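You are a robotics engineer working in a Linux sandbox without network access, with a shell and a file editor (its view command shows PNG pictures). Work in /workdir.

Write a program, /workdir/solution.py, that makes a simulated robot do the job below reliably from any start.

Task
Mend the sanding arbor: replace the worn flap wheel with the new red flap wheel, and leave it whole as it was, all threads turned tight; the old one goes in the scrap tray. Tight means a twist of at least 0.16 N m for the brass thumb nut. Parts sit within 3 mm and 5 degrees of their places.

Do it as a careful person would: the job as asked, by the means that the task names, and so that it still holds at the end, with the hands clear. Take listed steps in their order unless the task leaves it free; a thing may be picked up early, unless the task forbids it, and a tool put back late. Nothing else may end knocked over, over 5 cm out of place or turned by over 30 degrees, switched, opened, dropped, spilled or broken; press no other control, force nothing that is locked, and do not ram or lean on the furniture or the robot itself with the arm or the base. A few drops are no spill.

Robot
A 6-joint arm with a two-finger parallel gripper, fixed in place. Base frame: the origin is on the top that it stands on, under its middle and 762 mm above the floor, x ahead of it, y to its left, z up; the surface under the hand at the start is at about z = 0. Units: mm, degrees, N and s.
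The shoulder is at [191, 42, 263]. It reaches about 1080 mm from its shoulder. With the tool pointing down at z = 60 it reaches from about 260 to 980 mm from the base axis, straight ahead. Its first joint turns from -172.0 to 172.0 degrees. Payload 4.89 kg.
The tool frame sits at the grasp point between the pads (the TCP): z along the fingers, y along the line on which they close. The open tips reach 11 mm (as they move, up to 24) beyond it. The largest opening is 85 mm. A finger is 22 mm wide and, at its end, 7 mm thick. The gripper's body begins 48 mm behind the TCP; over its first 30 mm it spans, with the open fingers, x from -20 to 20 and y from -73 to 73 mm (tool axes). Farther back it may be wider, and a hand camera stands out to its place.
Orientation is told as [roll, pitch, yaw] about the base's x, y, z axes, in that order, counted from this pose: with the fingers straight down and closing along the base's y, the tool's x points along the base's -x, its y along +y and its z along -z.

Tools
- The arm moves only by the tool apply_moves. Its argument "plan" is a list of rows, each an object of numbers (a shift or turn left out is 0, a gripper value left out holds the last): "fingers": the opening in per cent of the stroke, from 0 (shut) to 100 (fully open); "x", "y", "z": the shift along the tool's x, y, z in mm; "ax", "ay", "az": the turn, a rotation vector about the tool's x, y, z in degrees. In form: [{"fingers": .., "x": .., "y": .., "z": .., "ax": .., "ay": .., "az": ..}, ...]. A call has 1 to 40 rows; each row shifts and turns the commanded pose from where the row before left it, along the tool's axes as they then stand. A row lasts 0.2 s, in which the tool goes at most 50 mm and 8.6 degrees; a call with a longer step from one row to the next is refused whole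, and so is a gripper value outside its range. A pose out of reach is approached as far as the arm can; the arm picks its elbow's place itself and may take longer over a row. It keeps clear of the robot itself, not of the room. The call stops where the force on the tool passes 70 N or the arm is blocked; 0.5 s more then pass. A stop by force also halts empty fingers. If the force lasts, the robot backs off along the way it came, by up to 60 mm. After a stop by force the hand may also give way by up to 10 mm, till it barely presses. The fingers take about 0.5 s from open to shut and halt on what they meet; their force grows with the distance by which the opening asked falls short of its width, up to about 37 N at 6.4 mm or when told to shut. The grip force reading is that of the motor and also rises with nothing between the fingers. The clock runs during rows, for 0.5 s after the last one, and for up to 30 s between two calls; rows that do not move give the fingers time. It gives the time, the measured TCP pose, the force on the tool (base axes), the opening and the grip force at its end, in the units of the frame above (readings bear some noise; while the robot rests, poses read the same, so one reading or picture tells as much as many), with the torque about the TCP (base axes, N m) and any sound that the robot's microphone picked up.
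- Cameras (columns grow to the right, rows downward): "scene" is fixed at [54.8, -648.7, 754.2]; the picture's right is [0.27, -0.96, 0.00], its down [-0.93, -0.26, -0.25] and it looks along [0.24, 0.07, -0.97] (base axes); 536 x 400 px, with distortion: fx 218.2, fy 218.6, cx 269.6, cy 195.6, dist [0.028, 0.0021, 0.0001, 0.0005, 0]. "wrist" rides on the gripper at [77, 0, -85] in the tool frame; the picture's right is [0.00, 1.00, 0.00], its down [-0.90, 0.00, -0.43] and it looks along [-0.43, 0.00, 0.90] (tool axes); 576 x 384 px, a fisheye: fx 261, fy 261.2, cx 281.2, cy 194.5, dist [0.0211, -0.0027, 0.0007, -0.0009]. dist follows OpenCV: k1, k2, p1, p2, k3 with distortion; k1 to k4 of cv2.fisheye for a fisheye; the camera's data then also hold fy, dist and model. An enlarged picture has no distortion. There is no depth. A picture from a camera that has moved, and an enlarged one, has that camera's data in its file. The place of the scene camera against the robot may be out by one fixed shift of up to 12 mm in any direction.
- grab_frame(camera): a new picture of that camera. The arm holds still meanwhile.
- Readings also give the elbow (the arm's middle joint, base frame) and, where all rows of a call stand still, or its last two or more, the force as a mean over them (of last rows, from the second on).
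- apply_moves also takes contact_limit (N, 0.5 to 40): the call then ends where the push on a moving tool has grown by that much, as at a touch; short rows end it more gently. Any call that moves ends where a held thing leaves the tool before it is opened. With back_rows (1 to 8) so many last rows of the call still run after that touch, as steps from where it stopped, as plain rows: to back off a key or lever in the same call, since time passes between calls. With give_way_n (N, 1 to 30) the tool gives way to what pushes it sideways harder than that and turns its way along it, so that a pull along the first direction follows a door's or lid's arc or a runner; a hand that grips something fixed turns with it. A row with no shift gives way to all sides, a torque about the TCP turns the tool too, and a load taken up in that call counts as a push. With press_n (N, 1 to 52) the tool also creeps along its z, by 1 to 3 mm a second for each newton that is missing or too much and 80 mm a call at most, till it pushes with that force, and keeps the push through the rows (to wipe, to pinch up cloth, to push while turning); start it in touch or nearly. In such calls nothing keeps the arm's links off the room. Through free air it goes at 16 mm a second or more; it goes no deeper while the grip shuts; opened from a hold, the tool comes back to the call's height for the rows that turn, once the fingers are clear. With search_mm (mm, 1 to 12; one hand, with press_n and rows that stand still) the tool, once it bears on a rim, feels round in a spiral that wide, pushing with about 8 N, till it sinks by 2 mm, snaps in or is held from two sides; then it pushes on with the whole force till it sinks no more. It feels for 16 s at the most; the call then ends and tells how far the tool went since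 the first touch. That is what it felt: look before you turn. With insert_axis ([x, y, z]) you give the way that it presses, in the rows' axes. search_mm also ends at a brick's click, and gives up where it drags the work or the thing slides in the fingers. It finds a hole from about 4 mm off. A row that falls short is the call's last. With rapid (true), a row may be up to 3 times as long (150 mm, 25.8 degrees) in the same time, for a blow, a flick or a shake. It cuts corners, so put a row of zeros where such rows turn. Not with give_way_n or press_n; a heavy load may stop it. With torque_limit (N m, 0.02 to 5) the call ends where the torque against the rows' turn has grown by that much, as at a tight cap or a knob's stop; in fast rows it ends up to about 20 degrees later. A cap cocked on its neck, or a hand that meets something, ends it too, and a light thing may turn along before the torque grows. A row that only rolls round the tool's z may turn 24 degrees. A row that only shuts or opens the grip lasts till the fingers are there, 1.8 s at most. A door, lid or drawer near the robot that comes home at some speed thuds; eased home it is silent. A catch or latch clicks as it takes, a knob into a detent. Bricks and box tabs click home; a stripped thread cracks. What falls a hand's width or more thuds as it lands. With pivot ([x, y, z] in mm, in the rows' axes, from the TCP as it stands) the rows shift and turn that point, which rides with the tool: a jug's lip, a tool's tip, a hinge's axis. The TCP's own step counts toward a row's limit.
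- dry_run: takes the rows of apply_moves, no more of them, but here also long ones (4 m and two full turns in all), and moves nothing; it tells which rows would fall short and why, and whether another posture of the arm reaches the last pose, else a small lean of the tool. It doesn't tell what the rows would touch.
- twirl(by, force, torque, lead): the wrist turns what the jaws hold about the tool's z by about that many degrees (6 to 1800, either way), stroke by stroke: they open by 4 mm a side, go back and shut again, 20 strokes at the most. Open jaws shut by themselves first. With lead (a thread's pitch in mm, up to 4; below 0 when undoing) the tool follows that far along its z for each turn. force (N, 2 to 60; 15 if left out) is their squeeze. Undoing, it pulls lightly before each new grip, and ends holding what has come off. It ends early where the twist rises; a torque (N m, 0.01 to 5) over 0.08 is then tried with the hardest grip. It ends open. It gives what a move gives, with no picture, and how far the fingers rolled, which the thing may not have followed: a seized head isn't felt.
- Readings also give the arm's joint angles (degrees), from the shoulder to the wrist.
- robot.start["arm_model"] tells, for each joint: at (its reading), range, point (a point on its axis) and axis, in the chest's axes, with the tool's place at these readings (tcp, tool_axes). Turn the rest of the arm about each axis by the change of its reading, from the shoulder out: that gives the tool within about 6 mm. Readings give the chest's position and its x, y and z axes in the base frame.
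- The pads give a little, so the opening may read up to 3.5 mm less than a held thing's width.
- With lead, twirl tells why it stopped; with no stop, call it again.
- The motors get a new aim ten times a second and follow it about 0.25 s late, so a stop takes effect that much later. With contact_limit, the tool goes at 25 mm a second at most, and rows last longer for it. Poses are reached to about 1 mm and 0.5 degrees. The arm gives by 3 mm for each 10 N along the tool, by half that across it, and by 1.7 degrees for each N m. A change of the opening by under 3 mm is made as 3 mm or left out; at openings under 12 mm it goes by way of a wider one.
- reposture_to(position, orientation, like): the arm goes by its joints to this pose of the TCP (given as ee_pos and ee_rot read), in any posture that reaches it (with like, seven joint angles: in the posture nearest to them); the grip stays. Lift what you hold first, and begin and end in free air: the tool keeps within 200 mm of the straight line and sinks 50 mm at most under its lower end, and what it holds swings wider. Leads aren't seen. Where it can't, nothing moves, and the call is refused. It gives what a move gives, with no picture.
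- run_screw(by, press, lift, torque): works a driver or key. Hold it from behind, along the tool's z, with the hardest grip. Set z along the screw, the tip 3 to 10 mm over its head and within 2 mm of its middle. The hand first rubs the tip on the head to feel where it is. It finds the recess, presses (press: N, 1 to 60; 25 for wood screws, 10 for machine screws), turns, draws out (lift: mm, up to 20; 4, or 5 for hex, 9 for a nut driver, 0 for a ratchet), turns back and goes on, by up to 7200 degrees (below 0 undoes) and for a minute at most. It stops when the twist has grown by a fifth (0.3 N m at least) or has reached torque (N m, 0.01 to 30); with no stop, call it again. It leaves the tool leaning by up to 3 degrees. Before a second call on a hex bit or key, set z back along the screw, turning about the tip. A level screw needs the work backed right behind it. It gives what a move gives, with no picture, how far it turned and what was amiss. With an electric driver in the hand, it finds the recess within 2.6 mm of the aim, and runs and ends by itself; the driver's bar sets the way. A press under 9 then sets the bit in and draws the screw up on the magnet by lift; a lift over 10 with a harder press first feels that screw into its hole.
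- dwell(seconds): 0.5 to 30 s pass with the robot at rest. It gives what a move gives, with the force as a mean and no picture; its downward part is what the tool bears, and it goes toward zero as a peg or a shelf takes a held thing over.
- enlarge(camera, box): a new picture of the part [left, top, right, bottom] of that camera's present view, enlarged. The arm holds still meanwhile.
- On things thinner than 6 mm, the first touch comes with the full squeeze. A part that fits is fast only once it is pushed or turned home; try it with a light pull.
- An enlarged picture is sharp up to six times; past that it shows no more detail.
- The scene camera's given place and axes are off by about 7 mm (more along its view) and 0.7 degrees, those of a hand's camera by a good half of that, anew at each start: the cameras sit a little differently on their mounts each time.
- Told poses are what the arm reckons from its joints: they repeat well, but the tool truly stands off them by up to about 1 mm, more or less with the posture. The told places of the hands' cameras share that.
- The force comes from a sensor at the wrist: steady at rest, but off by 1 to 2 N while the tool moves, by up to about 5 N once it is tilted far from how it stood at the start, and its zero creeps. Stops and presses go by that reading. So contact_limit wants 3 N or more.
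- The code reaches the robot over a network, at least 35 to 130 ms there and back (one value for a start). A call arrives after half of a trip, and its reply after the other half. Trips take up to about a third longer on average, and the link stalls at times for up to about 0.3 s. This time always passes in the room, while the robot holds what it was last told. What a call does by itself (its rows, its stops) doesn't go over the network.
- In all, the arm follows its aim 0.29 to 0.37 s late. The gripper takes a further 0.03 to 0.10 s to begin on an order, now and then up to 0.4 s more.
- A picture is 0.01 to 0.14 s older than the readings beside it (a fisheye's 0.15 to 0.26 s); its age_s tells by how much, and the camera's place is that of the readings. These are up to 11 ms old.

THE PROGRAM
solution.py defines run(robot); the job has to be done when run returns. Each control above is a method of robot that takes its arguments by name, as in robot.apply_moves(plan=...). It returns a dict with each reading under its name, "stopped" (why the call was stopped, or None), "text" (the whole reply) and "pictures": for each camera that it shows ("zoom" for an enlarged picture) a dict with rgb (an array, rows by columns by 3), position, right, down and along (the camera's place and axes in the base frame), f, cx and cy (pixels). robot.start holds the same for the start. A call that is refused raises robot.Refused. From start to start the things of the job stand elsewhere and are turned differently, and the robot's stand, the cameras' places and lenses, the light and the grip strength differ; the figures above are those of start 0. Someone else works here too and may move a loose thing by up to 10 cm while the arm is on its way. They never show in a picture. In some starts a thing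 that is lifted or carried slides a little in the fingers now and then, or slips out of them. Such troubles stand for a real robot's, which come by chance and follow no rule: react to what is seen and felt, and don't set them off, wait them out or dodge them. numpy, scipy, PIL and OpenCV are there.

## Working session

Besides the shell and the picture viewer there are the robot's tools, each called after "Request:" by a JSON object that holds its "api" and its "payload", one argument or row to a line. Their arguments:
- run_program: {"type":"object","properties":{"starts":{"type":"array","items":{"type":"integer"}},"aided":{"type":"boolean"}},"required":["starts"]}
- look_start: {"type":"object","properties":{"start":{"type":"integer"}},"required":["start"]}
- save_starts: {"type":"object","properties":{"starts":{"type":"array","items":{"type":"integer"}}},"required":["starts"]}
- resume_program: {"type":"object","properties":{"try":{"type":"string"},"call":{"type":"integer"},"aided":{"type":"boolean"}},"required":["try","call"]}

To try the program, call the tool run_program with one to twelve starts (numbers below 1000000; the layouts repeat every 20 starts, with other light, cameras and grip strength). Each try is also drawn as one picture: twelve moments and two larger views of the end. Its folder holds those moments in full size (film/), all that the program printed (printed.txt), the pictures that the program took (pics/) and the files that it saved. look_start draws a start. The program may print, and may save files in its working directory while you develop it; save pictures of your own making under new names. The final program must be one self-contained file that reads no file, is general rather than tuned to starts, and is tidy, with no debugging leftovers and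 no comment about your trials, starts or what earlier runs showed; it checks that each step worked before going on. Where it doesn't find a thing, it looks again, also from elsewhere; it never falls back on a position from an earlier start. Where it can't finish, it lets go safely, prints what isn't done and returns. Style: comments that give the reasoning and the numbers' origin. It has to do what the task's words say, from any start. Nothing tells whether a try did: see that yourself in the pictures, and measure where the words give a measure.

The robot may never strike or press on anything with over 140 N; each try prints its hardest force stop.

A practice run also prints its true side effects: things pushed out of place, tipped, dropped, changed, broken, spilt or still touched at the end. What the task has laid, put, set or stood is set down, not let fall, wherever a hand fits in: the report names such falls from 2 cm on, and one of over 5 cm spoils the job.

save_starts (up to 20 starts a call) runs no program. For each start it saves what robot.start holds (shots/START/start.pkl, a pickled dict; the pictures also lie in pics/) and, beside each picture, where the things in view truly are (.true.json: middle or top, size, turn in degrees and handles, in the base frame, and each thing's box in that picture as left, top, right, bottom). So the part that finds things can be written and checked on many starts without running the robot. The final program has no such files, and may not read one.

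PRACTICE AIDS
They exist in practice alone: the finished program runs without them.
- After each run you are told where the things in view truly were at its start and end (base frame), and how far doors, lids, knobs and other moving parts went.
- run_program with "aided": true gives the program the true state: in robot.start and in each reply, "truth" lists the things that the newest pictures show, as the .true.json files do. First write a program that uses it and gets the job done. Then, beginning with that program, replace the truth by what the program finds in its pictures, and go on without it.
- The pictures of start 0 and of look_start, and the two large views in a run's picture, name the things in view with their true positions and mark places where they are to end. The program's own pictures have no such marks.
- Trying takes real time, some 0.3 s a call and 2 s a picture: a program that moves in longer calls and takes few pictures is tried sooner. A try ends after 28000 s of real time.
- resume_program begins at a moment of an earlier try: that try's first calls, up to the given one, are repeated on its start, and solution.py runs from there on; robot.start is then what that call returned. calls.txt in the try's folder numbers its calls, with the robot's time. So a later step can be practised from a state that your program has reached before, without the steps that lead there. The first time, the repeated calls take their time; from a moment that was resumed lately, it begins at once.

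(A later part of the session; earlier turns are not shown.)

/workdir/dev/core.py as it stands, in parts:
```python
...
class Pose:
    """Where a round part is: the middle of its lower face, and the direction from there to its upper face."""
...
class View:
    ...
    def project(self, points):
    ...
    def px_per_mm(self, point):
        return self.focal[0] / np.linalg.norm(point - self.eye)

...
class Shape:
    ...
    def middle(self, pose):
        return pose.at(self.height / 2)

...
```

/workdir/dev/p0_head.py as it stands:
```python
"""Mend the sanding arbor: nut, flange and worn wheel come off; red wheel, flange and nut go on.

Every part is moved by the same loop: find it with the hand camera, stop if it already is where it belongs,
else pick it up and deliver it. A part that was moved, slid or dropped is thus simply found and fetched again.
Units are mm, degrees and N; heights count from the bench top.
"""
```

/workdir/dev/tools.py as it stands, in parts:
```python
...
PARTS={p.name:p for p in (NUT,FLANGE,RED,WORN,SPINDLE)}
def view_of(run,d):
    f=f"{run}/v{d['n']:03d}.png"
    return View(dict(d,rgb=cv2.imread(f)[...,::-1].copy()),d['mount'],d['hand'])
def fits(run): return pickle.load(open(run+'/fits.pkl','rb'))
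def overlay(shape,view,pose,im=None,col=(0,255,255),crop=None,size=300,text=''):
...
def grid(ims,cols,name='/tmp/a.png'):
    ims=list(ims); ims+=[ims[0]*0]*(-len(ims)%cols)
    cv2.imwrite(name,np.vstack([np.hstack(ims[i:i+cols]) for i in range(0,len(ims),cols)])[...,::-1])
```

```bash
cd /workdir && for s in 20 21 23 28 30 38; do echo "=== $s"; grep -E "TOSS|PRINT|FIT (inspect|find_any)|FIT inspect" runs/016_start$s/log.txt | cut -c1-190 | head -40; done
```

```text
=== 20
    FIT inspect<locate brass thumb nut [20, 22] mid [144.7 -719.3 124.7] axis [-0.0 -0.0] t0.0 score 0.54 TRUE [145 -720 125] y-90 t0 1.8s
TOSS flip brass thumb nut
PRINT brass thumb nut: the part slipped out of the fingers; looking again
    FIT inspect<locate brass thumb nut [38, 40] mid [216.2 -691.5 29.4] axis [-2.8 -57.2] t90.0 score 0.06 TRUE [213 -689 20] y66 t180 2.0s
    FIT inspect<locate brass thumb nut [44, 46] mid [212.6 -687.8 19.2] axis [-0.0 -0.0] t180.0 score 0.43 TRUE [213 -689 20] y66 t180 1.9s
    FIT inspect<locate clamping flange [48, 50] mid [144.9 -718.9 110.2] axis [-0.0 -0.0] t0.0 score 0.51 TRUE [145 -720 111] y-90 t0 2.0s
TOSS flip clamping flange
PRINT clamping flange: the part slipped out of the fingers; looking again
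    FIT inspect<locate clamping flange [65, 67] mid [277.5 -641.1 18.5] axis [0.0 -0.0] t0.0 score 0.52 TRUE [278 -642 19] y89 t0 2.0s
    FIT inspect<locate worn flap wheel [69, 71] mid [145.0 -719.0 89.2] axis [-0.0 0.0] t0.0 score 0.39 TRUE [145 -720 89] y-90 t0 2.0s
TOSS flip worn flap wheel
PRINT worn flap wheel: the part slipped out of the fingers; looking again
    FIT inspect<locate worn flap wheel [84, 86] mid [236.5 -743.7 40.9] axis [0.1 57.3] t90.0 score 0.10 TRUE [227 -738 41] y89 t90 2.2s
    FIT inspect<locate worn flap wheel [90, 92] mid [225.2 -736.6 40.7] axis [-57.3 -1.5] t90.0 score 0.27 TRUE [227 -738 41] y89 t90 2.1s
    FIT inspect<locate worn flap wheel [94, 96] mid [206.7 -690.4 42.0] axis [0.0 0.0] t0.0 score 0.00 TRUE [227 -738 41] y89 t90 2.3s
    FIT inspect<locate worn flap wheel [98, 100] mid [266.4 -644.1 42.0] axis [0.0 0.0] t0.0 score 0.00 TRUE [227 -738 41] y89 t90 2.4s
    FIT inspect<locate worn flap wheel [104, 106] mid [225.1 -736.8 40.4] axis [-57.3 -1.3] t90.0 score 0.28 TRUE [227 -738 41] y89 t90 2.1s
    FIT inspect<locate worn flap wheel [108, 110] mid [149.9 -731.0 108.6] axis [-46.6 33.3] t90.0 score 0.01 TRUE [227 -738 41] y89 t90 2.1s
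    FIT inspect<locate worn flap wheel [112, 114] mid [365.8 -608.2 19.1] axis [0.0 0.0] t0.0 score 0.03 TRUE [227 -738 41] y89 t90 2.4s
    FIT inspect<locate worn flap wheel [118, 120] mid [224.7 -736.4 40.3] axis [-57.2 -2.5] t90.0 score 0.27 TRUE [227 -738 41] y89 t90 2.3s
    FIT inspect<locate worn flap wheel [122, 124] mid [168.6 -701.6 113.2] axis [57.2 -4.0] t90.0 score 0.00 TRUE [227 -738 41] y89 t90 2.2s
    FIT inspect<locate worn flap wheel [126, 128] mid [366.6 -775.7 56.3] axis [20.3 53.6] t90.0 score 0.10 TRUE [227 -738 41] y89 t90 2.1s
    FIT inspect<locate worn flap wheel [132, 134] mid [235.8 -738.8 71.8] axis [2.3 -52.8] t112.8 score 0.07 TRUE [227 -738 41] y89 t90 1.9s
    FIT inspect<locate worn flap wheel [136, 138] mid [377.7 -872.6 42.3] axis [-0.0 -0.0] t180.0 score 0.01 TRUE [227 -738 41] y89 t90 2.1s
    FIT inspect<locate worn flap wheel [140, 142] mid [59.7 -692.0 42.0] axis [0.0 0.0] t0.0 score 0.00 TRUE [227 -738 41] y89 t90 2.0s
    FIT inspect<locate worn flap wheel [146, 148] mid [230.9 -747.3 68.4] axis [-0.0 -57.3] t90.0 score 0.06 TRUE [227 -738 41] y89 t90 1.9s
    FIT inspect<locate worn flap wheel [150, 152] mid [348.2 -702.1 74.0] axis [-47.4 -3.5] t124.0 score 0.11 TRUE [227 -738 41] y89 t90 2.2s
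    FIT inspect<locate worn flap wheel [154, 156] mid [68.0 -920.7 42.0] axis [0.0 0.0] t0.0 score 0.00 TRUE [227 -738 41] y89 t90 2.0s
    FIT inspect<locate worn flap wheel [158, 160] mid [303.6 -737.7 42.0] axis [0.0 0.0] t0.0 score 0.00 TRUE [227 -738 41] y89 t90 2.3s
    FIT inspect<locate worn flap wheel [162, 164] mid [278.6 -694.4 42.0] axis [0.0 0.0] t0.0 score 0.00 TRUE [227 -738 41] y89 t90 1.8s
    FIT inspect<locate worn flap wheel [166, 168] mid [239.1 -723.0 42.4] axis [3.7 57.2] t90.0 score 0.07 TRUE [227 -738 41] y89 t90 2.2s
    FIT inspect<locate worn flap wheel [170, 172] mid [211.7 -738.1 88.0] axis [-2.1 -57.3] t90.0 score 0.08 TRUE [227 -738 41] y89 t90 1.9s
    FIT inspect<locate worn flap wheel [174, 176] mid [237.6 -757.2 56.2] axis [1.5 54.5] t108.0 score 0.15 TRUE [227 -738 41] y89 t90 2.0s
    FIT inspect<locate worn flap wheel [178, 180] mid [310.4 -768.0 27.0] axis [0.0 0.0] t0.0 score 0.02 TRUE [227 -738 41] y89 t90 2.3s
    FIT inspect<locate worn flap wheel [182, 184] mid [357.2 -745.5 33.3] axis [-0.0 0.0] t0.0 score 0.04 TRUE [227 -738 41] y89 t90 2.1s
    FIT inspect<locate worn flap wheel [186, 188] mid [355.6 -708.3 61.9] axis [47.3 -6.9] t56.6 score 0.08 TRUE [227 -738 41] y89 t90 1.9s
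    FIT inspect<locate worn flap wheel [190, 192] mid [338.2 -684.0 36.5] axis [47.4 9.7] t57.5 score 0.09 TRUE [227 -738 41] y89 t90 1.8s
    FIT inspect<locate worn flap wheel [194, 196] mid [253.6 -637.7 42.0] axis [0.0 0.0] t0.0 score 0.00 TRUE [227 -738 41] y89 t90 1.9s
    FIT inspect<locate worn flap wheel [198, 200] mid [203.6 -651.1 42.0] axis [0.0 0.0] t0.0 score 0.00 TRUE [227 -738 41] y89 t90 1.9s
    FIT inspect<locate worn flap wheel [202, 204] mid [169.8 -696.3 112.1] axis [57.2 -3.8] t90.0 score 0.01 TRUE [227 -738 41] y89 t90 1.9s
=== 21
    FIT inspect<locate brass thumb nut [19, 21] mid [194.1 -619.4 126.8] axis [0.0 -0.0] t0.0 score 0.56 TRUE [195 -620 125] y-90 t0 1.8s
TOSS flip brass thumb nut
PRINT brass thumb nut: the part slipped out of the fingers; looking again
    FIT inspect<locate brass thumb nut [39, 41] mid [296.7 -645.5 20.7] axis [0.0 0.0] t0.0 score 0.38 TRUE [298 -646 20] y104 t0 1.9s
    FIT inspect<locate clamping flange [43, 45] mid [194.3 -619.5 111.4] axis [-0.0 0.0] t0.0 score 0.55 TRUE [195 -620 111] y-90 t0 2.1s
TOSS edge clamping flange
PRINT clamping flange: the part slipped out of the fingers; looking again
    FIT inspect<locate clamping flange [58, 60] mid [181.9 -618.5 76.3] axis [29.1 -46.4] t107.3 score 0.12 TRUE [-22 -456 7] y152 t180 1.7s
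    FIT inspect<locate clamping flange [64, 66] mid [206.2 -604.6 98.2] axis [57.2 -3.4] t90.0 score 0.08 TRUE [-22 -456 7] y152 t180 2.0s
    FIT inspect<locate clamping flange [71, 73] mid [300.0 -645.8 22.8] axis [39.3 -0.3] t136.8 score 0.12 TRUE [-22 -456 7] y152 t180 2.0s
    FIT inspect<locate clamping flange [77, 79] mid [204.7 -634.2 103.0] axis [-29.9 -48.9] t90.0 score 0.09 TRUE [-22 -456 7] y152 t180 1.9s
    FIT inspect<locate clamping flange [81, 83] mid [129.6 -437.9 31.1] axis [-47.9 25.7] t108.3 score 0.08 TRUE [-22 -456 7] y152 t180 1.6s
    FIT inspect<locate clamping flange [88, 90] mid [191.8 -602.0 74.9] axis [46.1 27.1] t110.9 score 0.15 TRUE [-22 -456 7] y152 t180 1.8s
    FIT inspect<locate clamping flange [92, 94] mid [94.1 -536.1 13.0] axis [0.0 0.0] t0.0 score 0.00 TRUE [-22 -456 7] y152 t180 2.0s
    FIT inspect<locate clamping flange [96, 98] mid [81.5 -554.1 17.9] axis [-54.8 -0.1] t73.0 score 0.02 TRUE [-22 -456 7] y152 t180 2.2s
    FIT inspect<locate clamping flange [102, 104] mid [52.2 -591.7 13.0] axis [0.0 0.0] t0.0 score 0.00 TRUE [-22 -456 7] y152 t180 2.4s
    FIT inspect<locate clamping flange [106, 108] mid [36.6 -653.5 13.0] axis [0.0 0.0] t0.0 score 0.00 TRUE [-22 -456 7] y152 t180 2.0s
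    FIT inspect<locate clamping flange [110, 112] mid [80.7 -685.8 8.2] axis [-0.0 0.0] t180.0 score 0.04 TRUE [-22 -456 7] y152 t180 2.1s
    FIT inspect<locate clamping flange [116, 118] mid [241.1 -620.1 25.0] axis [0.0 0.0] t0.0 score 0.00 TRUE [-22 -456 7] y152 t180 1.9s
    FIT inspect<locate clamping flange [120, 122] mid [150.4 -406.2 30.6] axis [26.7 47.7] t72.6 score 0.14 TRUE [-22 -456 7] y152 t180 1.7s
    FIT inspect<locate clamping flange [124, 126] mid [117.4 -812.6 44.9] axis [-51.3 -0.0] t116.5 score 0.29 TRUE [-22 -456 7] y152 t180 2.2s
    FIT inspect<locate clamping flange [128, 130] mid [180.6 -611.0 74.2] axis [-29.1 -49.4] t90.0 score 0.14 TRUE [-22 -456 7] y152 t180 1.6s
    FIT inspect<locate clamping flange [132, 134] mid [213.3 -566.8 31.2] axis [-27.1 -50.5] t90.0 score 0.02 TRUE [-22 -456 7] y152 t180 1.7s
    FIT inspect<locate clamping flange [136, 138] mid [154.0 -592.1 32.5] axis [55.1 0.0] t74.0 score 0.16 TRUE [-22 -456 7] y152 t180 1.7s
    FIT inspect<locate clamping flange [140, 142] mid [108.6 -603.8 25.0] axis [0.0 0.0] t0.0 score 0.00 TRUE [-22 -456 7] y152 t180 1.9s
    FIT inspect<locate clamping flange [144, 146] mid [156.0 -625.5 35.7] axis [-55.2 -1.2] t105.5 score 0.07 TRUE [-22 -456 7] y152 t180 1.9s
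    FIT inspect<locate clamping flange [148, 150] mid [178.7 -637.6 96.9] axis [50.7 -26.6] t90.0 score 0.10 TRUE [-22 -456 7] y152 t180 1.9s
    FIT inspect<locate clamping flange [152, 154] mid [290.9 -634.9 27.7] axis [-1.7 57.3] t90.0 score 0.02 TRUE [-22 -456 7] y152 t180 1.7s
    FIT inspect<locate clamping flange [156, 158] mid [218.1 -582.3 18.9] axis [-0.0 -0.0] t180.0 score 0.03 TRUE [-22 -456 7] y152 t180 1.7s
    FIT inspect<locate clamping flange [160, 162] mid [208.6 -517.2 25.0] axis [0.0 0.0] t0.0 score 0.00 TRUE [-22 -456 7] y152 t180 1.4s
    FIT inspect<locate clamping flange [164, 166] mid [158.6 -503.8 25.0] axis [0.0 0.0] t0.0 score 0.00 TRUE [-22 -456 7] y152 t180 1.8s
    FIT inspect<locate clamping flange [168, 170] mid [102.7 -542.6 29.1] axis [-57.3 0.3] t90.0 score 0.06 TRUE [-22 -456 7] y152 t180 2.0s
    FIT inspect<locate clamping flange [172, 174] mid [89.6 -579.8 20.6] axis [53.6 -1.2] t69.5 score 0.13 TRUE [-22 -456 7] y152 t180 2.1s
    FIT inspect<locate clamping flange [176, 178] mid [85.0 -628.9 11.5] axis [41.0 -1.2] t134.3 score 0.02 TRUE [-22 -456 7] y152 t180 2.1s
    FIT inspect<locate clamping flange [180, 182] mid [81.4 -645.2 53.8] axis [55.4 -0.1] t75.3 score 0.20 TRUE [-22 -456 7] y152 t180 2.0s
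    FIT inspect<locate clamping flange [184, 186] mid [102.9 -679.4 19.6] axis [57.3 0.4] t90.0 score 0.06 TRUE [-22 -456 7] y152 t180 1.7s
    FIT inspect<locate clamping flange [188, 190] mid [158.6 -703.8 25.0] axis [0.0 0.0] t0.0 score 0.00 TRUE [-22 -456 7] y152 t180 2.0s
    FIT inspect<locate clamping flange [192, 194] mid [208.6 -690.4 25.0] axis [0.0 0.0] t0.0 score 0.00 TRUE [-22 -456 7] y152 t180 1.6s
    FIT inspect<locate clamping flange [196, 198] mid [219.5 -672.4 29.9] axis [-2.1 -57.3] t90.0 score 0.06 TRUE [-22 -456 7] y152 t180 1.6s
PRINT the clamping flange wasn't found. Not done: take off the flange, put the worn wheel in the tray, put on the red wheel, put on the flange, put on the nut, tighten the nut
=== 23
    FIT inspect<locate brass thumb nut [19, 21] mid [195.2 -669.0 124.7] axis [-0.0 -0.0] t0.0 score 0.43 TRUE [195 -670 125] y-90 t0 1.9s
PRINT brass thumb nut: the part slipped out of the fingers; looking again
    FIT inspect<locate brass thumb nut [38, 40] mid [195.1 -668.7 131.9] axis [-0.0 -0.0] t0.0 score 0.41 TRUE [195 -670 132] y-105 t0 1.7s
    FIT inspect<locate brass thumb nut [56, 58] mid [202.8 -555.0 19.3] axis [-0.0 0.0] t0.0 score 0.32 TRUE [203 -556 20] y-111 t0 1.9s
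    FIT inspect<locate brass thumb nut [62, 64] mid [203.0 -555.3 18.9] axis [-0.0 0.0] t0.0 score 0.35 TRUE [203 -556 20] y-111 t0 2.0s
    FIT inspect<locate clamping flange [66, 68] mid [194.4 -670.7 110.1] axis [0.0 -0.0] t0.0 score 0.41 TRUE [194 -672 111] y-78 t0 2.0s
TOSS edge clamping flange
PRINT clamping flange: the part slipped out of the fingers; looking again
    FIT inspect<locate clamping flange [81, 83] mid [211.2 -678.0 104.1] axis [1.3 -53.4] t111.3 score 0.05 TRUE [281 -702 19] y-44 t0 1.8s
    FIT inspect<locate clamping flange [87, 89] mid [207.8 -661.1 108.3] axis [49.8 -28.3] t90.0 score 0.06 TRUE [281 -702 19] y-44 t0 1.9s
    FIT inspect<locate clamping flange [91, 93] mid [281.3 -701.0 17.7] axis [-0.0 -0.0] t0.0 score 0.29 TRUE [281 -702 19] y-44 t0 2.1s
    FIT inspect<locate clamping flange [95, 97] mid [206.3 -555.1 23.5] axis [-0.0 0.0] t0.0 score 0.09 TRUE [281 -702 19] y-44 t0 2.1s
    FIT inspect<locate clamping flange [101, 103] mid [212.2 -683.2 91.9] axis [20.9 38.2] t49.4 score 0.06 TRUE [281 -702 19] y-44 t0 1.9s
    FIT inspect<locate clamping flange [105, 107] mid [132.6 -487.8 24.3] axis [-36.9 20.0] t132.9 score 0.08 TRUE [281 -702 19] y-44 t0 2.0s
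    FIT inspect<locate clamping flange [109, 111] mid [434.4 -610.5 24.6] axis [22.8 -52.6] t90.0 score 0.12 TRUE [281 -702 19] y-44 t0 2.2s
    FIT inspect<locate clamping flange [115, 117] mid [196.0 -652.6 74.7] axis [47.1 27.0] t108.6 score 0.14 TRUE [281 -702 19] y-44 t0 2.1s
    FIT inspect<locate clamping flange [119, 121] mid [281.5 -701.1 17.9] axis [-0.0 -0.0] t0.0 score 0.29 TRUE [281 -702 19] y-44 t0 2.0s
    FIT inspect<locate clamping flange [123, 125] mid [98.4 -597.9 13.0] axis [0.0 0.0] t0.0 score 0.00 TRUE [281 -702 19] y-44 t0 2.1s
    FIT inspect<locate clamping flange [129, 131] mid [281.4 -700.9 17.9] axis [-0.0 -0.0] t0.0 score 0.30 TRUE [281 -702 19] y-44 t0 1.9s
    FIT inspect<locate clamping flange [133, 135] mid [301.6 -496.4 29.1] axis [49.7 28.5] t90.0 score 0.11 TRUE [281 -702 19] y-44 t0 2.0s
    FIT inspect<locate clamping flange [137, 139] mid [72.1 -748.6 49.8] axis [0.0 0.0] t0.0 score 0.01 TRUE [281 -702 19] y-44 t0 2.1s
    FIT inspect<locate clamping flange [143, 145] mid [280.5 -701.4 16.5] axis [0.0 0.0] t0.0 score 0.36 TRUE [281 -702 19] y-44 t0 1.9s
    FIT inspect<locate worn flap wheel [147, 149] mid [194.1 -670.2 88.9] axis [-0.0 -0.0] t0.0 score 0.38 TRUE [194 -671 89] y-78 t0 1.8s
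TOSS fling worn flap wheel
PRINT worn flap wheel: the part slipped out of the fingers; looking again
    FIT inspect<locate worn flap wheel [162, 164] mid [146.8 -613.6 42.0] axis [0.0 0.0] t0.0 score 0.00 TRUE [223 -632 67] y-84 t0 2.1s
    FIT inspect<locate worn flap wheel [168, 170] mid [223.7 -631.2 67.3] axis [-0.0 -0.0] t0.0 score 0.37 TRUE [223 -632 67] y-84 t0 2.0s
    FIT inspect<locate worn flap wheel [189, 191] mid [190.5 -867.0 30.6] axis [0.0 0.0] t0.0 score 0.33 TRUE [191 -868 31] y-99 t0 2.0s
    FIT inspect<locate red flap wheel [195, 197] mid [298.3 -517.2 27.0] axis [-0.0 0.0] t0.0 score 0.38 TRUE [298 -518 27] y-30 t0 1.8s
TOSS edge red flap wheel
PRINT red flap wheel: the part slipped out of the fingers; looking again
    FIT inspect<locate red flap wheel [213, 215] mid [188.0 -708.4 68.2] axis [-8.5 56.7] t90.0 score 0.10 TRUE [65 -725 15] y-71 t0 1.9s
    FIT inspect<locate red flap wheel [219, 221] mid [65.5 -724.2 15.0] axis [-0.0 0.0] t0.0 score 0.44 TRUE [65 -725 15] y-71 t0 1.7s
    FIT inspect<locate red flap wheel [242, 244] mid [194.3 -670.1 89.1] axis [-0.0 -0.0] t0.0 score 0.41 TRUE [194 -671 89] y-71 t0 1.7s
    FIT inspect<locate clamping flange [246, 248] mid [281.4 -701.0 17.7] axis [-0.0 -0.0] t0.0 score 0.31 TRUE [281 -702 19] y-44 t0 1.8s
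    FIT inspect<locate clamping flange [252, 254] mid [210.6 -675.7 104.1] axis [2.5 -53.1] t111.8 score 0.05 TRUE [281 -702 19] y-44 t0 1.7s
    FIT inspect<locate clamping flange [256, 258] mid [206.2 -555.2 23.5] axis [-0.0 0.0] t0.0 score 0.10 TRUE [281 -702 19] y-44 t0 1.7s
    FIT inspect<locate clamping flange [260, 262] mid [203.9 -852.6 31.6] axis [57.1 5.3] t90.0 score 0.14 TRUE [281 -702 19] y-44 t0 1.6s
    FIT inspect<locate clamping flange [266, 268] mid [281.3 -700.9 17.7] axis [-0.0 -0.0] t0.0 score 0.32 TRUE [281 -702 19] y-44 t0 1.7s
    FIT inspect<locate clamping flange [270, 272] mid [222.4 -714.3 70.0] axis [0.0 0.0] t0.0 score 0.00 TRUE [281 -702 19] y-44 t0 1.2s
=== 28
    FIT inspect<locate brass thumb nut [20, 22] mid [194.9 -569.7 124.6] axis [0.0 0.0] t0.0 score 0.60 TRUE [195 -570 125] y-90 t0 1.8s
TOSS edge brass thumb nut
PRINT brass thumb nut: the part slipped out of the fingers; looking again
    FIT inspect<locate brass thumb nut [38, 40] mid [195.5 -571.5 102.2] axis [-16.1 -9.5] t19.1 score 0.15 TRUE [108 -605 20] y-133 t0 1.9s
    FIT inspect<locate brass thumb nut [44, 46] mid [107.5 -605.0 18.6] axis [-0.0 0.0] t0.0 score 0.66 TRUE [108 -605 20] y-133 t0 2.1s
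    FIT inspect<locate clamping flange [48, 50] mid [194.9 -568.9 110.1] axis [-0.0 0.0] t0.0 score 0.57 TRUE [195 -569 111] y-90 t0 2.1s
TOSS flip clamping flange
PRINT clamping flange: the part slipped out of the fingers; looking again
    FIT inspect<locate clamping flange [63, 65] mid [295.9 -601.2 17.5] axis [0.0 -0.0] t0.0 score 0.55 TRUE [296 -602 19] y92 t0 1.9s
    FIT inspect<locate worn flap wheel [67, 69] mid [194.9 -569.0 88.7] axis [-0.0 0.0] t0.0 score 0.46 TRUE [195 -569 89] y-90 t0 2.1s
TOSS flip worn flap wheel
PRINT worn flap wheel: the part slipped out of the fingers; looking again
    FIT inspect<locate worn flap wheel [83, 85] mid [307.5 -612.1 42.0] axis [0.0 0.0] t0.0 score 0.00 TRUE [300 -756 41] y97 t90 2.4s
    FIT inspect<locate worn flap wheel [89, 91] mid [269.7 -760.3 56.5] axis [-56.7 0.8] t98.3 score 0.18 TRUE [300 -756 41] y97 t90 2.0s
    FIT inspect<locate worn flap wheel [93, 95] mid [283.5 -600.4 42.0] axis [0.0 0.0] t0.0 score 0.00 TRUE [300 -756 41] y97 t90 2.1s
    FIT inspect<locate worn flap wheel [97, 99] mid [186.1 -568.3 80.5] axis [0.0 -0.0] t0.0 score 0.02 TRUE [300 -756 41] y97 t90 2.5s
    FIT inspect<locate worn flap wheel [103, 105] mid [211.6 -590.1 89.0] axis [0.0 0.0] t0.0 score 0.00 TRUE [300 -756 41] y97 t90 2.1s
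    FIT inspect<locate worn flap wheel [107, 109] mid [271.2 -773.7 43.6] axis [-56.3 5.4] t99.1 score 0.16 TRUE [300 -756 41] y97 t90 2.1s
    FIT inspect<locate worn flap wheel [111, 113] mid [386.0 -722.7 32.9] axis [48.3 10.1] t59.4 score 0.14 TRUE [300 -756 41] y97 t90 2.4s
    FIT inspect<locate worn flap wheel [117, 119] mid [199.9 -557.3 106.7] axis [47.2 32.4] t90.0 score 0.00 TRUE [300 -756 41] y97 t90 2.2s
    FIT inspect<locate worn flap wheel [121, 123] mid [415.3 -647.7 55.3] axis [17.1 54.7] t89.9 score 0.14 TRUE [300 -756 41] y97 t90 2.3s
    FIT inspect<locate worn flap wheel [125, 127] mid [311.8 -751.3 42.5] axis [-3.5 53.4] t69.0 score 0.14 TRUE [300 -756 41] y97 t90 2.1s
    FIT inspect<locate worn flap wheel [131, 133] mid [269.0 -760.0 58.1] axis [-56.8 1.8] t97.5 score 0.17 TRUE [300 -756 41] y97 t90 2.0s
    FIT inspect<locate worn flap wheel [135, 137] mid [414.3 -728.6 30.0] axis [0.0 0.0] t0.0 score 0.00 TRUE [300 -756 41] y97 t90 2.0s
    FIT inspect<locate worn flap wheel [139, 141] mid [433.1 -381.3 33.9] axis [-1.2 57.3] t90.0 score 0.02 TRUE [300 -756 41] y97 t90 2.1s
    FIT inspect<locate worn flap wheel [145, 147] mid [203.2 -569.2 72.9] axis [0.0 0.0] t180.0 score 0.04 TRUE [300 -756 41] y97 t90 1.9s
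    FIT inspect<locate worn flap wheel [149, 151] mid [393.9 -572.2 73.0] axis [47.8 -6.3] t57.4 score 0.17 TRUE [300 -756 41] y97 t90 2.1s
    FIT inspect<locate worn flap wheel [153, 155] mid [312.3 -759.0 41.8] axis [-1.0 57.3] t90.0 score 0.14 TRUE [300 -756 41] y97 t90 1.9s
    FIT inspect<locate worn flap wheel [157, 159] mid [386.7 -584.6 30.5] axis [46.7 10.5] t56.7 score 0.14 TRUE [300 -756 41] y97 t90 2.2s
    FIT inspect<locate worn flap wheel [161, 163] mid [332.5 -568.8 42.0] axis [0.0 0.0] t0.0 score 0.00 TRUE [300 -756 41] y97 t90 2.2s
    FIT inspect<locate worn flap wheel [165, 167] mid [282.5 -568.8 42.0] axis [0.0 0.0] t0.0 score 0.00 TRUE [300 -756 41] y97 t90 1.9s
    FIT inspect<locate worn flap wheel [169, 171] mid [257.5 -612.1 42.0] axis [0.0 0.0] t0.0 score 0.00 TRUE [300 -756 41] y97 t90 2.1s
    FIT inspect<locate worn flap wheel [173, 175] mid [282.5 -655.5 42.0] axis [0.0 0.0] t0.0 score 0.00 TRUE [300 -756 41] y97 t90 1.7s
    FIT inspect<locate worn flap wheel [177, 179] mid [357.4 -663.8 61.7] axis [52.0 2.5] t65.3 score 0.17 TRUE [300 -756 41] y97 t90 1.8s
    FIT inspect<locate worn flap wheel [181, 183] mid [393.3 -626.2 46.8] axis [-0.0 0.0] t180.0 score 0.01 TRUE [300 -756 41] y97 t90 2.0s
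    FIT inspect<locate worn flap wheel [185, 187] mid [415.8 -544.2 44.1] axis [-0.0 0.0] t0.0 score 0.01 TRUE [300 -756 41] y97 t90 2.2s
    FIT inspect<locate worn flap wheel [189, 191] mid [377.4 -554.9 45.2] axis [46.2 10.8] t56.0 score 0.14 TRUE [300 -756 41] y97 t90 2.1s
    FIT inspect<locate worn flap wheel [193, 195] mid [307.5 -512.1 42.0] axis [0.0 0.0] t0.0 score 0.00 TRUE [300 -756 41] y97 t90 1.9s
    FIT inspect<locate worn flap wheel [197, 199] mid [263.5 -554.2 34.5] axis [-0.0 0.0] t0.0 score 0.00 TRUE [300 -756 41] y97 t90 1.6s
    FIT inspect<locate worn flap wheel [201, 203] mid [203.4 -567.8 75.2] axis [-0.0 -0.0] t0.0 score 0.02 TRUE [300 -756 41] y97 t90 1.9s
=== 30
    FIT inspect<locate brass thumb nut [19, 21] mid [144.7 -669.2 125.2] axis [-0.0 0.0] t0.0 score 0.57 TRUE [145 -670 125] y-90 t0 1.9s
TOSS edge brass thumb nut
PRINT brass thumb nut: the part slipped out of the fingers; looking again
    FIT inspect<locate brass thumb nut [39, 41] mid [141.6 -655.7 72.1] axis [46.3 28.7] t71.8 score 0.12 TRUE [191 -409 27] y-98 t94 1.5s
    FIT inspect<locate brass thumb nut [45, 47] mid [190.3 -407.6 27.8] axis [-57.0 6.1] t90.0 score 0.30 TRUE [191 -409 27] y-98 t94 1.9s
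    FIT inspect<locate brass thumb nut [51, 53] mid [190.4 -407.4 27.7] axis [-57.0 6.0] t90.0 score 0.27 TRUE [191 -409 27] y-98 t94 1.9s
    FIT inspect<locate brass thumb nut [57, 59] mid [190.3 -407.6 27.5] axis [-57.0 5.8] t90.0 score 0.28 TRUE [191 -409 27] y-98 t94 2.0s
    FIT inspect<locate brass thumb nut [63, 65] mid [190.6 -408.0 26.4] axis [-56.9 6.4] t90.0 score 0.30 TRUE [191 -409 27] y-98 t94 1.6s
    FIT inspect<locate brass thumb nut [69, 71] mid [190.2 -408.0 26.9] axis [-56.9 6.5] t90.0 score 0.29 TRUE [191 -409 27] y-98 t94 2.0s
    FIT inspect<locate brass thumb nut [73, 75] mid [214.0 -633.8 27.0] axis [0.0 0.0] t0.0 score 0.00 TRUE [191 -409 27] y-98 t94 1.8s
    FIT inspect<locate brass thumb nut [77, 79] mid [189.0 -590.5 27.0] axis [0.0 0.0] t0.0 score 0.00 TRUE [191 -409 27] y-98 t94 1.8s
    FIT inspect<locate brass thumb nut [81, 83] mid [155.9 -607.2 39.5] axis [-0.0 -0.0] t0.0 score 0.01 TRUE [191 -409 27] y-98 t94 1.8s
    FIT inspect<locate brass thumb nut [85, 87] mid [130.0 -646.8 100.1] axis [29.2 49.3] t90.0 score 0.09 TRUE [191 -409 27] y-98 t94 1.8s
    FIT inspect<locate brass thumb nut [89, 91] mid [147.6 -666.3 99.7] axis [0.0 0.0] t0.0 score 0.20 TRUE [191 -409 27] y-98 t94 1.8s
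    FIT inspect<locate brass thumb nut [93, 95] mid [189.0 -677.1 27.0] axis [0.0 0.0] t0.0 score 0.00 TRUE [191 -409 27] y-98 t94 1.8s
    FIT inspect<locate brass thumb nut [97, 99] mid [264.0 -633.8 27.0] axis [0.0 0.0] t0.0 score 0.00 TRUE [191 -409 27] y-98 t94 2.1s
    FIT inspect<locate brass thumb nut [101, 103] mid [250.6 -583.8 27.0] axis [0.0 0.0] t0.0 score 0.00 TRUE [191 -409 27] y-98 t94 1.8s
    FIT inspect<locate brass thumb nut [105, 107] mid [214.0 -547.2 27.0] axis [0.0 0.0] t0.0 score 0.00 TRUE [191 -409 27] y-98 t94 2.4s
    FIT inspect<locate brass thumb nut [109, 111] mid [164.0 -533.8 27.0] axis [0.0 0.0] t0.0 score 0.00 TRUE [191 -409 27] y-98 t94 1.9s
    FIT inspect<locate brass thumb nut [113, 115] mid [114.0 -547.2 27.0] axis [0.0 0.0] t0.0 score 0.00 TRUE [191 -409 27] y-98 t94 1.5s
    FIT inspect<locate brass thumb nut [117, 119] mid [77.4 -583.8 27.0] axis [0.0 0.0] t0.0 score 0.00 TRUE [191 -409 27] y-98 t94 2.1s
    FIT inspect<locate brass thumb nut [121, 123] mid [64.0 -633.8 27.0] axis [0.0 0.0] t0.0 score 0.00 TRUE [191 -409 27] y-98 t94 2.1s
    FIT inspect<locate brass thumb nut [125, 127] mid [91.3 -690.9 69.5] axis [-50.6 -26.9] t90.0 score 0.02 TRUE [191 -409 27] y-98 t94 2.2s
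    FIT inspect<locate brass thumb nut [129, 131] mid [134.1 -716.0 26.3] axis [-1.1 53.6] t69.2 score 0.05 TRUE [191 -409 27] y-98 t94 1.9s
    FIT inspect<locate brass thumb nut [133, 135] mid [181.7 -703.0 36.5] axis [-57.3 -0.2] t90.0 score 0.10 TRUE [191 -409 27] y-98 t94 2.0s
    FIT inspect<locate brass thumb nut [137, 139] mid [199.1 -713.0 36.0] axis [-0.0 0.0] t0.0 score 0.02 TRUE [191 -409 27] y-98 t94 2.0s
    FIT inspect<locate brass thumb nut [141, 143] mid [250.6 -683.8 27.0] axis [0.0 0.0] t0.0 score 0.00 TRUE [191 -409 27] y-98 t94 1.8s
PRINT the brass thumb nut wasn't found. Not done: take off the nut, take off the flange, put the worn wheel in the tray, put on the red wheel, put on the flange, put on the nut, tighten the 
=== 38
    FIT inspect<locate brass thumb nut [19, 21] mid [265.2 611.5 125.2] axis [0.0 0.0] t0.0 score 0.63 TRUE [265 612 125] y45 t0 1.9s
TOSS edge brass thumb nut
PRINT brass thumb nut: the part slipped out of the fingers; looking again
    FIT inspect<locate brass thumb nut [37, 39] mid [322.0 588.2 19.0] axis [-0.0 -0.0] t0.0 score 0.63 TRUE [322 588 20] y-52 t0 1.6s
    FIT inspect<locate clamping flange [41, 43] mid [264.9 611.0 110.3] axis [-0.0 -0.0] t0.0 score 0.66 TRUE [265 611 111] y45 t0 1.8s
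TOSS fling clamping flange
PRINT clamping flange: the part slipped out of the fingers; looking again
    FIT inspect<locate clamping flange [56, 58] mid [320.3 678.1 25.0] axis [0.0 0.0] t0.0 score 0.00 TRUE [257 628 120] y-4 t40 1.5s
    FIT inspect<locate clamping flange [62, 64] mid [257.0 628.1 119.4] axis [-13.3 25.1] t29.8 score 0.21 TRUE [257 628 120] y-4 t40 2.0s
    FIT inspect<locate clamping flange [66, 68] mid [320.0 590.5 23.8] axis [-0.0 0.0] t0.0 score 0.13 TRUE [257 628 120] y-4 t40 1.9s
    FIT inspect<locate clamping flange [72, 74] mid [257.2 622.4 70.9] axis [39.7 1.9] t136.1 score 0.16 TRUE [257 628 120] y-4 t40 1.9s
    FIT inspect<locate clamping flange [76, 78] mid [319.6 591.2 21.0] axis [-0.0 0.0] t0.0 score 0.14 TRUE [257 628 120] y-4 t40 1.9s
    FIT inspect<locate clamping flange [80, 82] mid [104.7 548.6 29.9] axis [26.9 -46.2] t111.1 score 0.13 TRUE [257 628 120] y-4 t40 1.9s
    FIT inspect<locate clamping flange [86, 88] mid [248.3 617.0 76.2] axis [1.3 57.3] t90.0 score 0.10 TRUE [257 628 120] y-4 t40 1.7s
    FIT inspect<locate clamping flange [90, 92] mid [191.2 850.0 20.2] axis [-44.6 29.2] t68.4 score 0.16 TRUE [257 628 120] y-4 t40 1.9s
    FIT inspect<locate clamping flange [94, 96] mid [84.6 528.5 40.2] axis [49.4 29.1] t90.0 score 0.07 TRUE [257 628 120] y-4 t40 1.8s
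    FIT inspect<locate clamping flange [100, 102] mid [386.7 578.4 7.3] axis [-0.0 0.0] t0.0 score 0.05 TRUE [257 628 120] y-4 t40 2.1s
    FIT inspect<locate clamping flange [104, 106] mid [238.5 923.7 25.9] axis [-48.0 -31.3] t90.0 score 0.04 TRUE [257 628 120] y-4 t40 2.2s
    FIT inspect<locate clamping flange [108, 110] mid [389.3 439.1 13.0] axis [0.0 0.0] t0.0 score 0.00 TRUE [257 628 120] y-4 t40 2.2s
    FIT inspect<locate clamping flange [114, 116] mid [249.8 631.2 51.2] axis [22.0 -38.0] t130.0 score 0.03 TRUE [257 628 120] y-4 t40 2.1s
    FIT inspect<locate clamping flange [118, 120] mid [472.6 707.4 49.4] axis [45.9 -27.4] t111.2 score 0.11 TRUE [257 628 120] y-4 t40 2.1s
    FIT inspect<locate clamping flange [122, 124] mid [112.1 771.3 19.9] axis [-44.9 28.6] t68.3 score 0.11 TRUE [257 628 120] y-4 t40 2.0s
    FIT inspect<locate clamping flange [126, 128] mid [370.3 678.1 25.0] axis [0.0 0.0] t0.0 score 0.00 TRUE [257 628 120] y-4 t40 1.9s
    FIT inspect<locate clamping flange [130, 132] mid [326.2 745.7 26.5] axis [-44.2 -29.8] t111.4 score 0.06 TRUE [257 628 120] y-4 t40 2.0s
    FIT inspect<locate clamping flange [134, 136] mid [295.3 721.4 25.0] axis [0.0 0.0] t0.0 score 0.00 TRUE [257 628 120] y-4 t40 1.8s
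    FIT inspect<locate clamping flange [138, 140] mid [291.3 661.5 31.8] axis [45.9 34.3] t90.0 score 0.07 TRUE [257 628 120] y-4 t40 2.0s
    FIT inspect<locate clamping flange [142, 144] mid [281.6 619.7 83.3] axis [-28.5 49.7] t90.0 score 0.15 TRUE [257 628 120] y-4 t40 1.9s
    FIT inspect<locate clamping flange [146, 148] mid [319.2 616.7 30.8] axis [-30.1 48.8] t90.0 score 0.05 TRUE [257 628 120] y-4 t40 1.8s
    FIT inspect<locate clamping flange [150, 152] mid [410.3 682.7 43.2] axis [-0.0 0.0] t180.0 score 0.12 TRUE [257 628 120] y-4 t40 1.8s
    FIT inspect<locate clamping flange [154, 156] mid [400.5 701.4 27.5] axis [0.0 -0.0] t0.0 score 0.00 TRUE [257 628 120] y-4 t40 1.9s
    FIT inspect<locate clamping flange [158, 160] mid [336.6 772.5 29.0] axis [23.8 -48.3] t110.0 score 0.03 TRUE [257 628 120] y-4 t40 1.8s
    FIT inspect<locate clamping flange [162, 164] mid [325.3 746.8 27.8] axis [-42.5 -32.3] t111.3 score 0.12 TRUE [257 628 120] y-4 t40 2.1s
    FIT inspect<locate clamping flange [166, 168] mid [270.3 764.7 25.0] axis [0.0 0.0] t0.0 score 0.00 TRUE [257 628 120] y-4 t40 2.0s
    FIT inspect<locate clamping flange [170, 172] mid [233.7 728.1 25.0] axis [0.0 0.0] t0.0 score 0.00 TRUE [257 628 120] y-4 t40 2.0s
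    FIT inspect<locate clamping flange [174, 176] mid [220.3 678.1 25.0] axis [0.0 0.0] t0.0 score 0.00 TRUE [257 628 120] y-4 t40 2.0s
    FIT inspect<locate clamping flange [178, 180] mid [247.4 612.0 85.6] axis [-27.5 46.4] t70.3 score 0.04 TRUE [257 628 120] y-4 t40 1.8s
    FIT inspect<locate clamping flange [182, 184] mid [258.9 589.6 89.8] axis [-49.6 -28.7] t90.0 score 0.14 TRUE [257 628 120] y-4 t40 1.7s
    FIT inspect<locate clamping flange [186, 188] mid [320.1 590.4 23.7] axis [-0.0 -0.0] t0.0 score 0.11 TRUE [257 628 120] y-4 t40 2.0s
    FIT inspect<locate clamping flange [190, 192] mid [326.8 590.0 23.9] axis [16.6 1.5] t163.1 score 0.12 TRUE [257 628 120] y-4 t40 1.7s
    FIT inspect<locate clamping flange [194, 196] mid [406.9 628.1 25.0] axis [0.0 0.0] t0.0 score 0.00 TRUE [257 628 120] y-4 t40 1.7s
```

```bash
cd /workdir && cat > dev/t_show.py <<'EOF'
import sys; sys.path.insert(0,'/workdir/dev')
from tools import *
def show(items,size=330,cols=4,crop=None):
    ims=[]
    for run,n in items:
        run='runs/'+run
        for r in fits(run):
            if r['views'][0]['n']==n and r['who'].startswith('inspect'):
                p=PARTS[r['part']]; pose=Pose(*r['fit'])
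                for d in r['views']:
                    v=view_of(run,d)
                    k=crop or p.radius+12
                    ims.append(overlay(p,v,Pose(pose.foot,pose.axis),crop=k,size=size,text=f"{run[5:]} {d['n']} {pose.score:.2f}"))
                    im=v.rgb; m=p.middle(pose); kk=int(k*v.px_per_mm(m)); u=np.clip(v.project(m),0,im.shape[0]).astype(int)
                    ims.append(cv2.resize(np.pad(im,((kk,kk),(kk,kk),(0,0)))[u[1]:u[1]+2*kk,u[0]:u[0]+2*kk],(size,size),interpolation=cv2.INTER_AREA))
    grid(ims,cols)
if __name__=='__main__':
    a=sys.argv[1:]; show([(a[i],int(a[i+1])) for i in range(0,len(a),2)])
EOF
python dev/t_show.py 016_start23 91 016_start20 90 016_start30 45 016_start38 62
```

```text
(no output)
```

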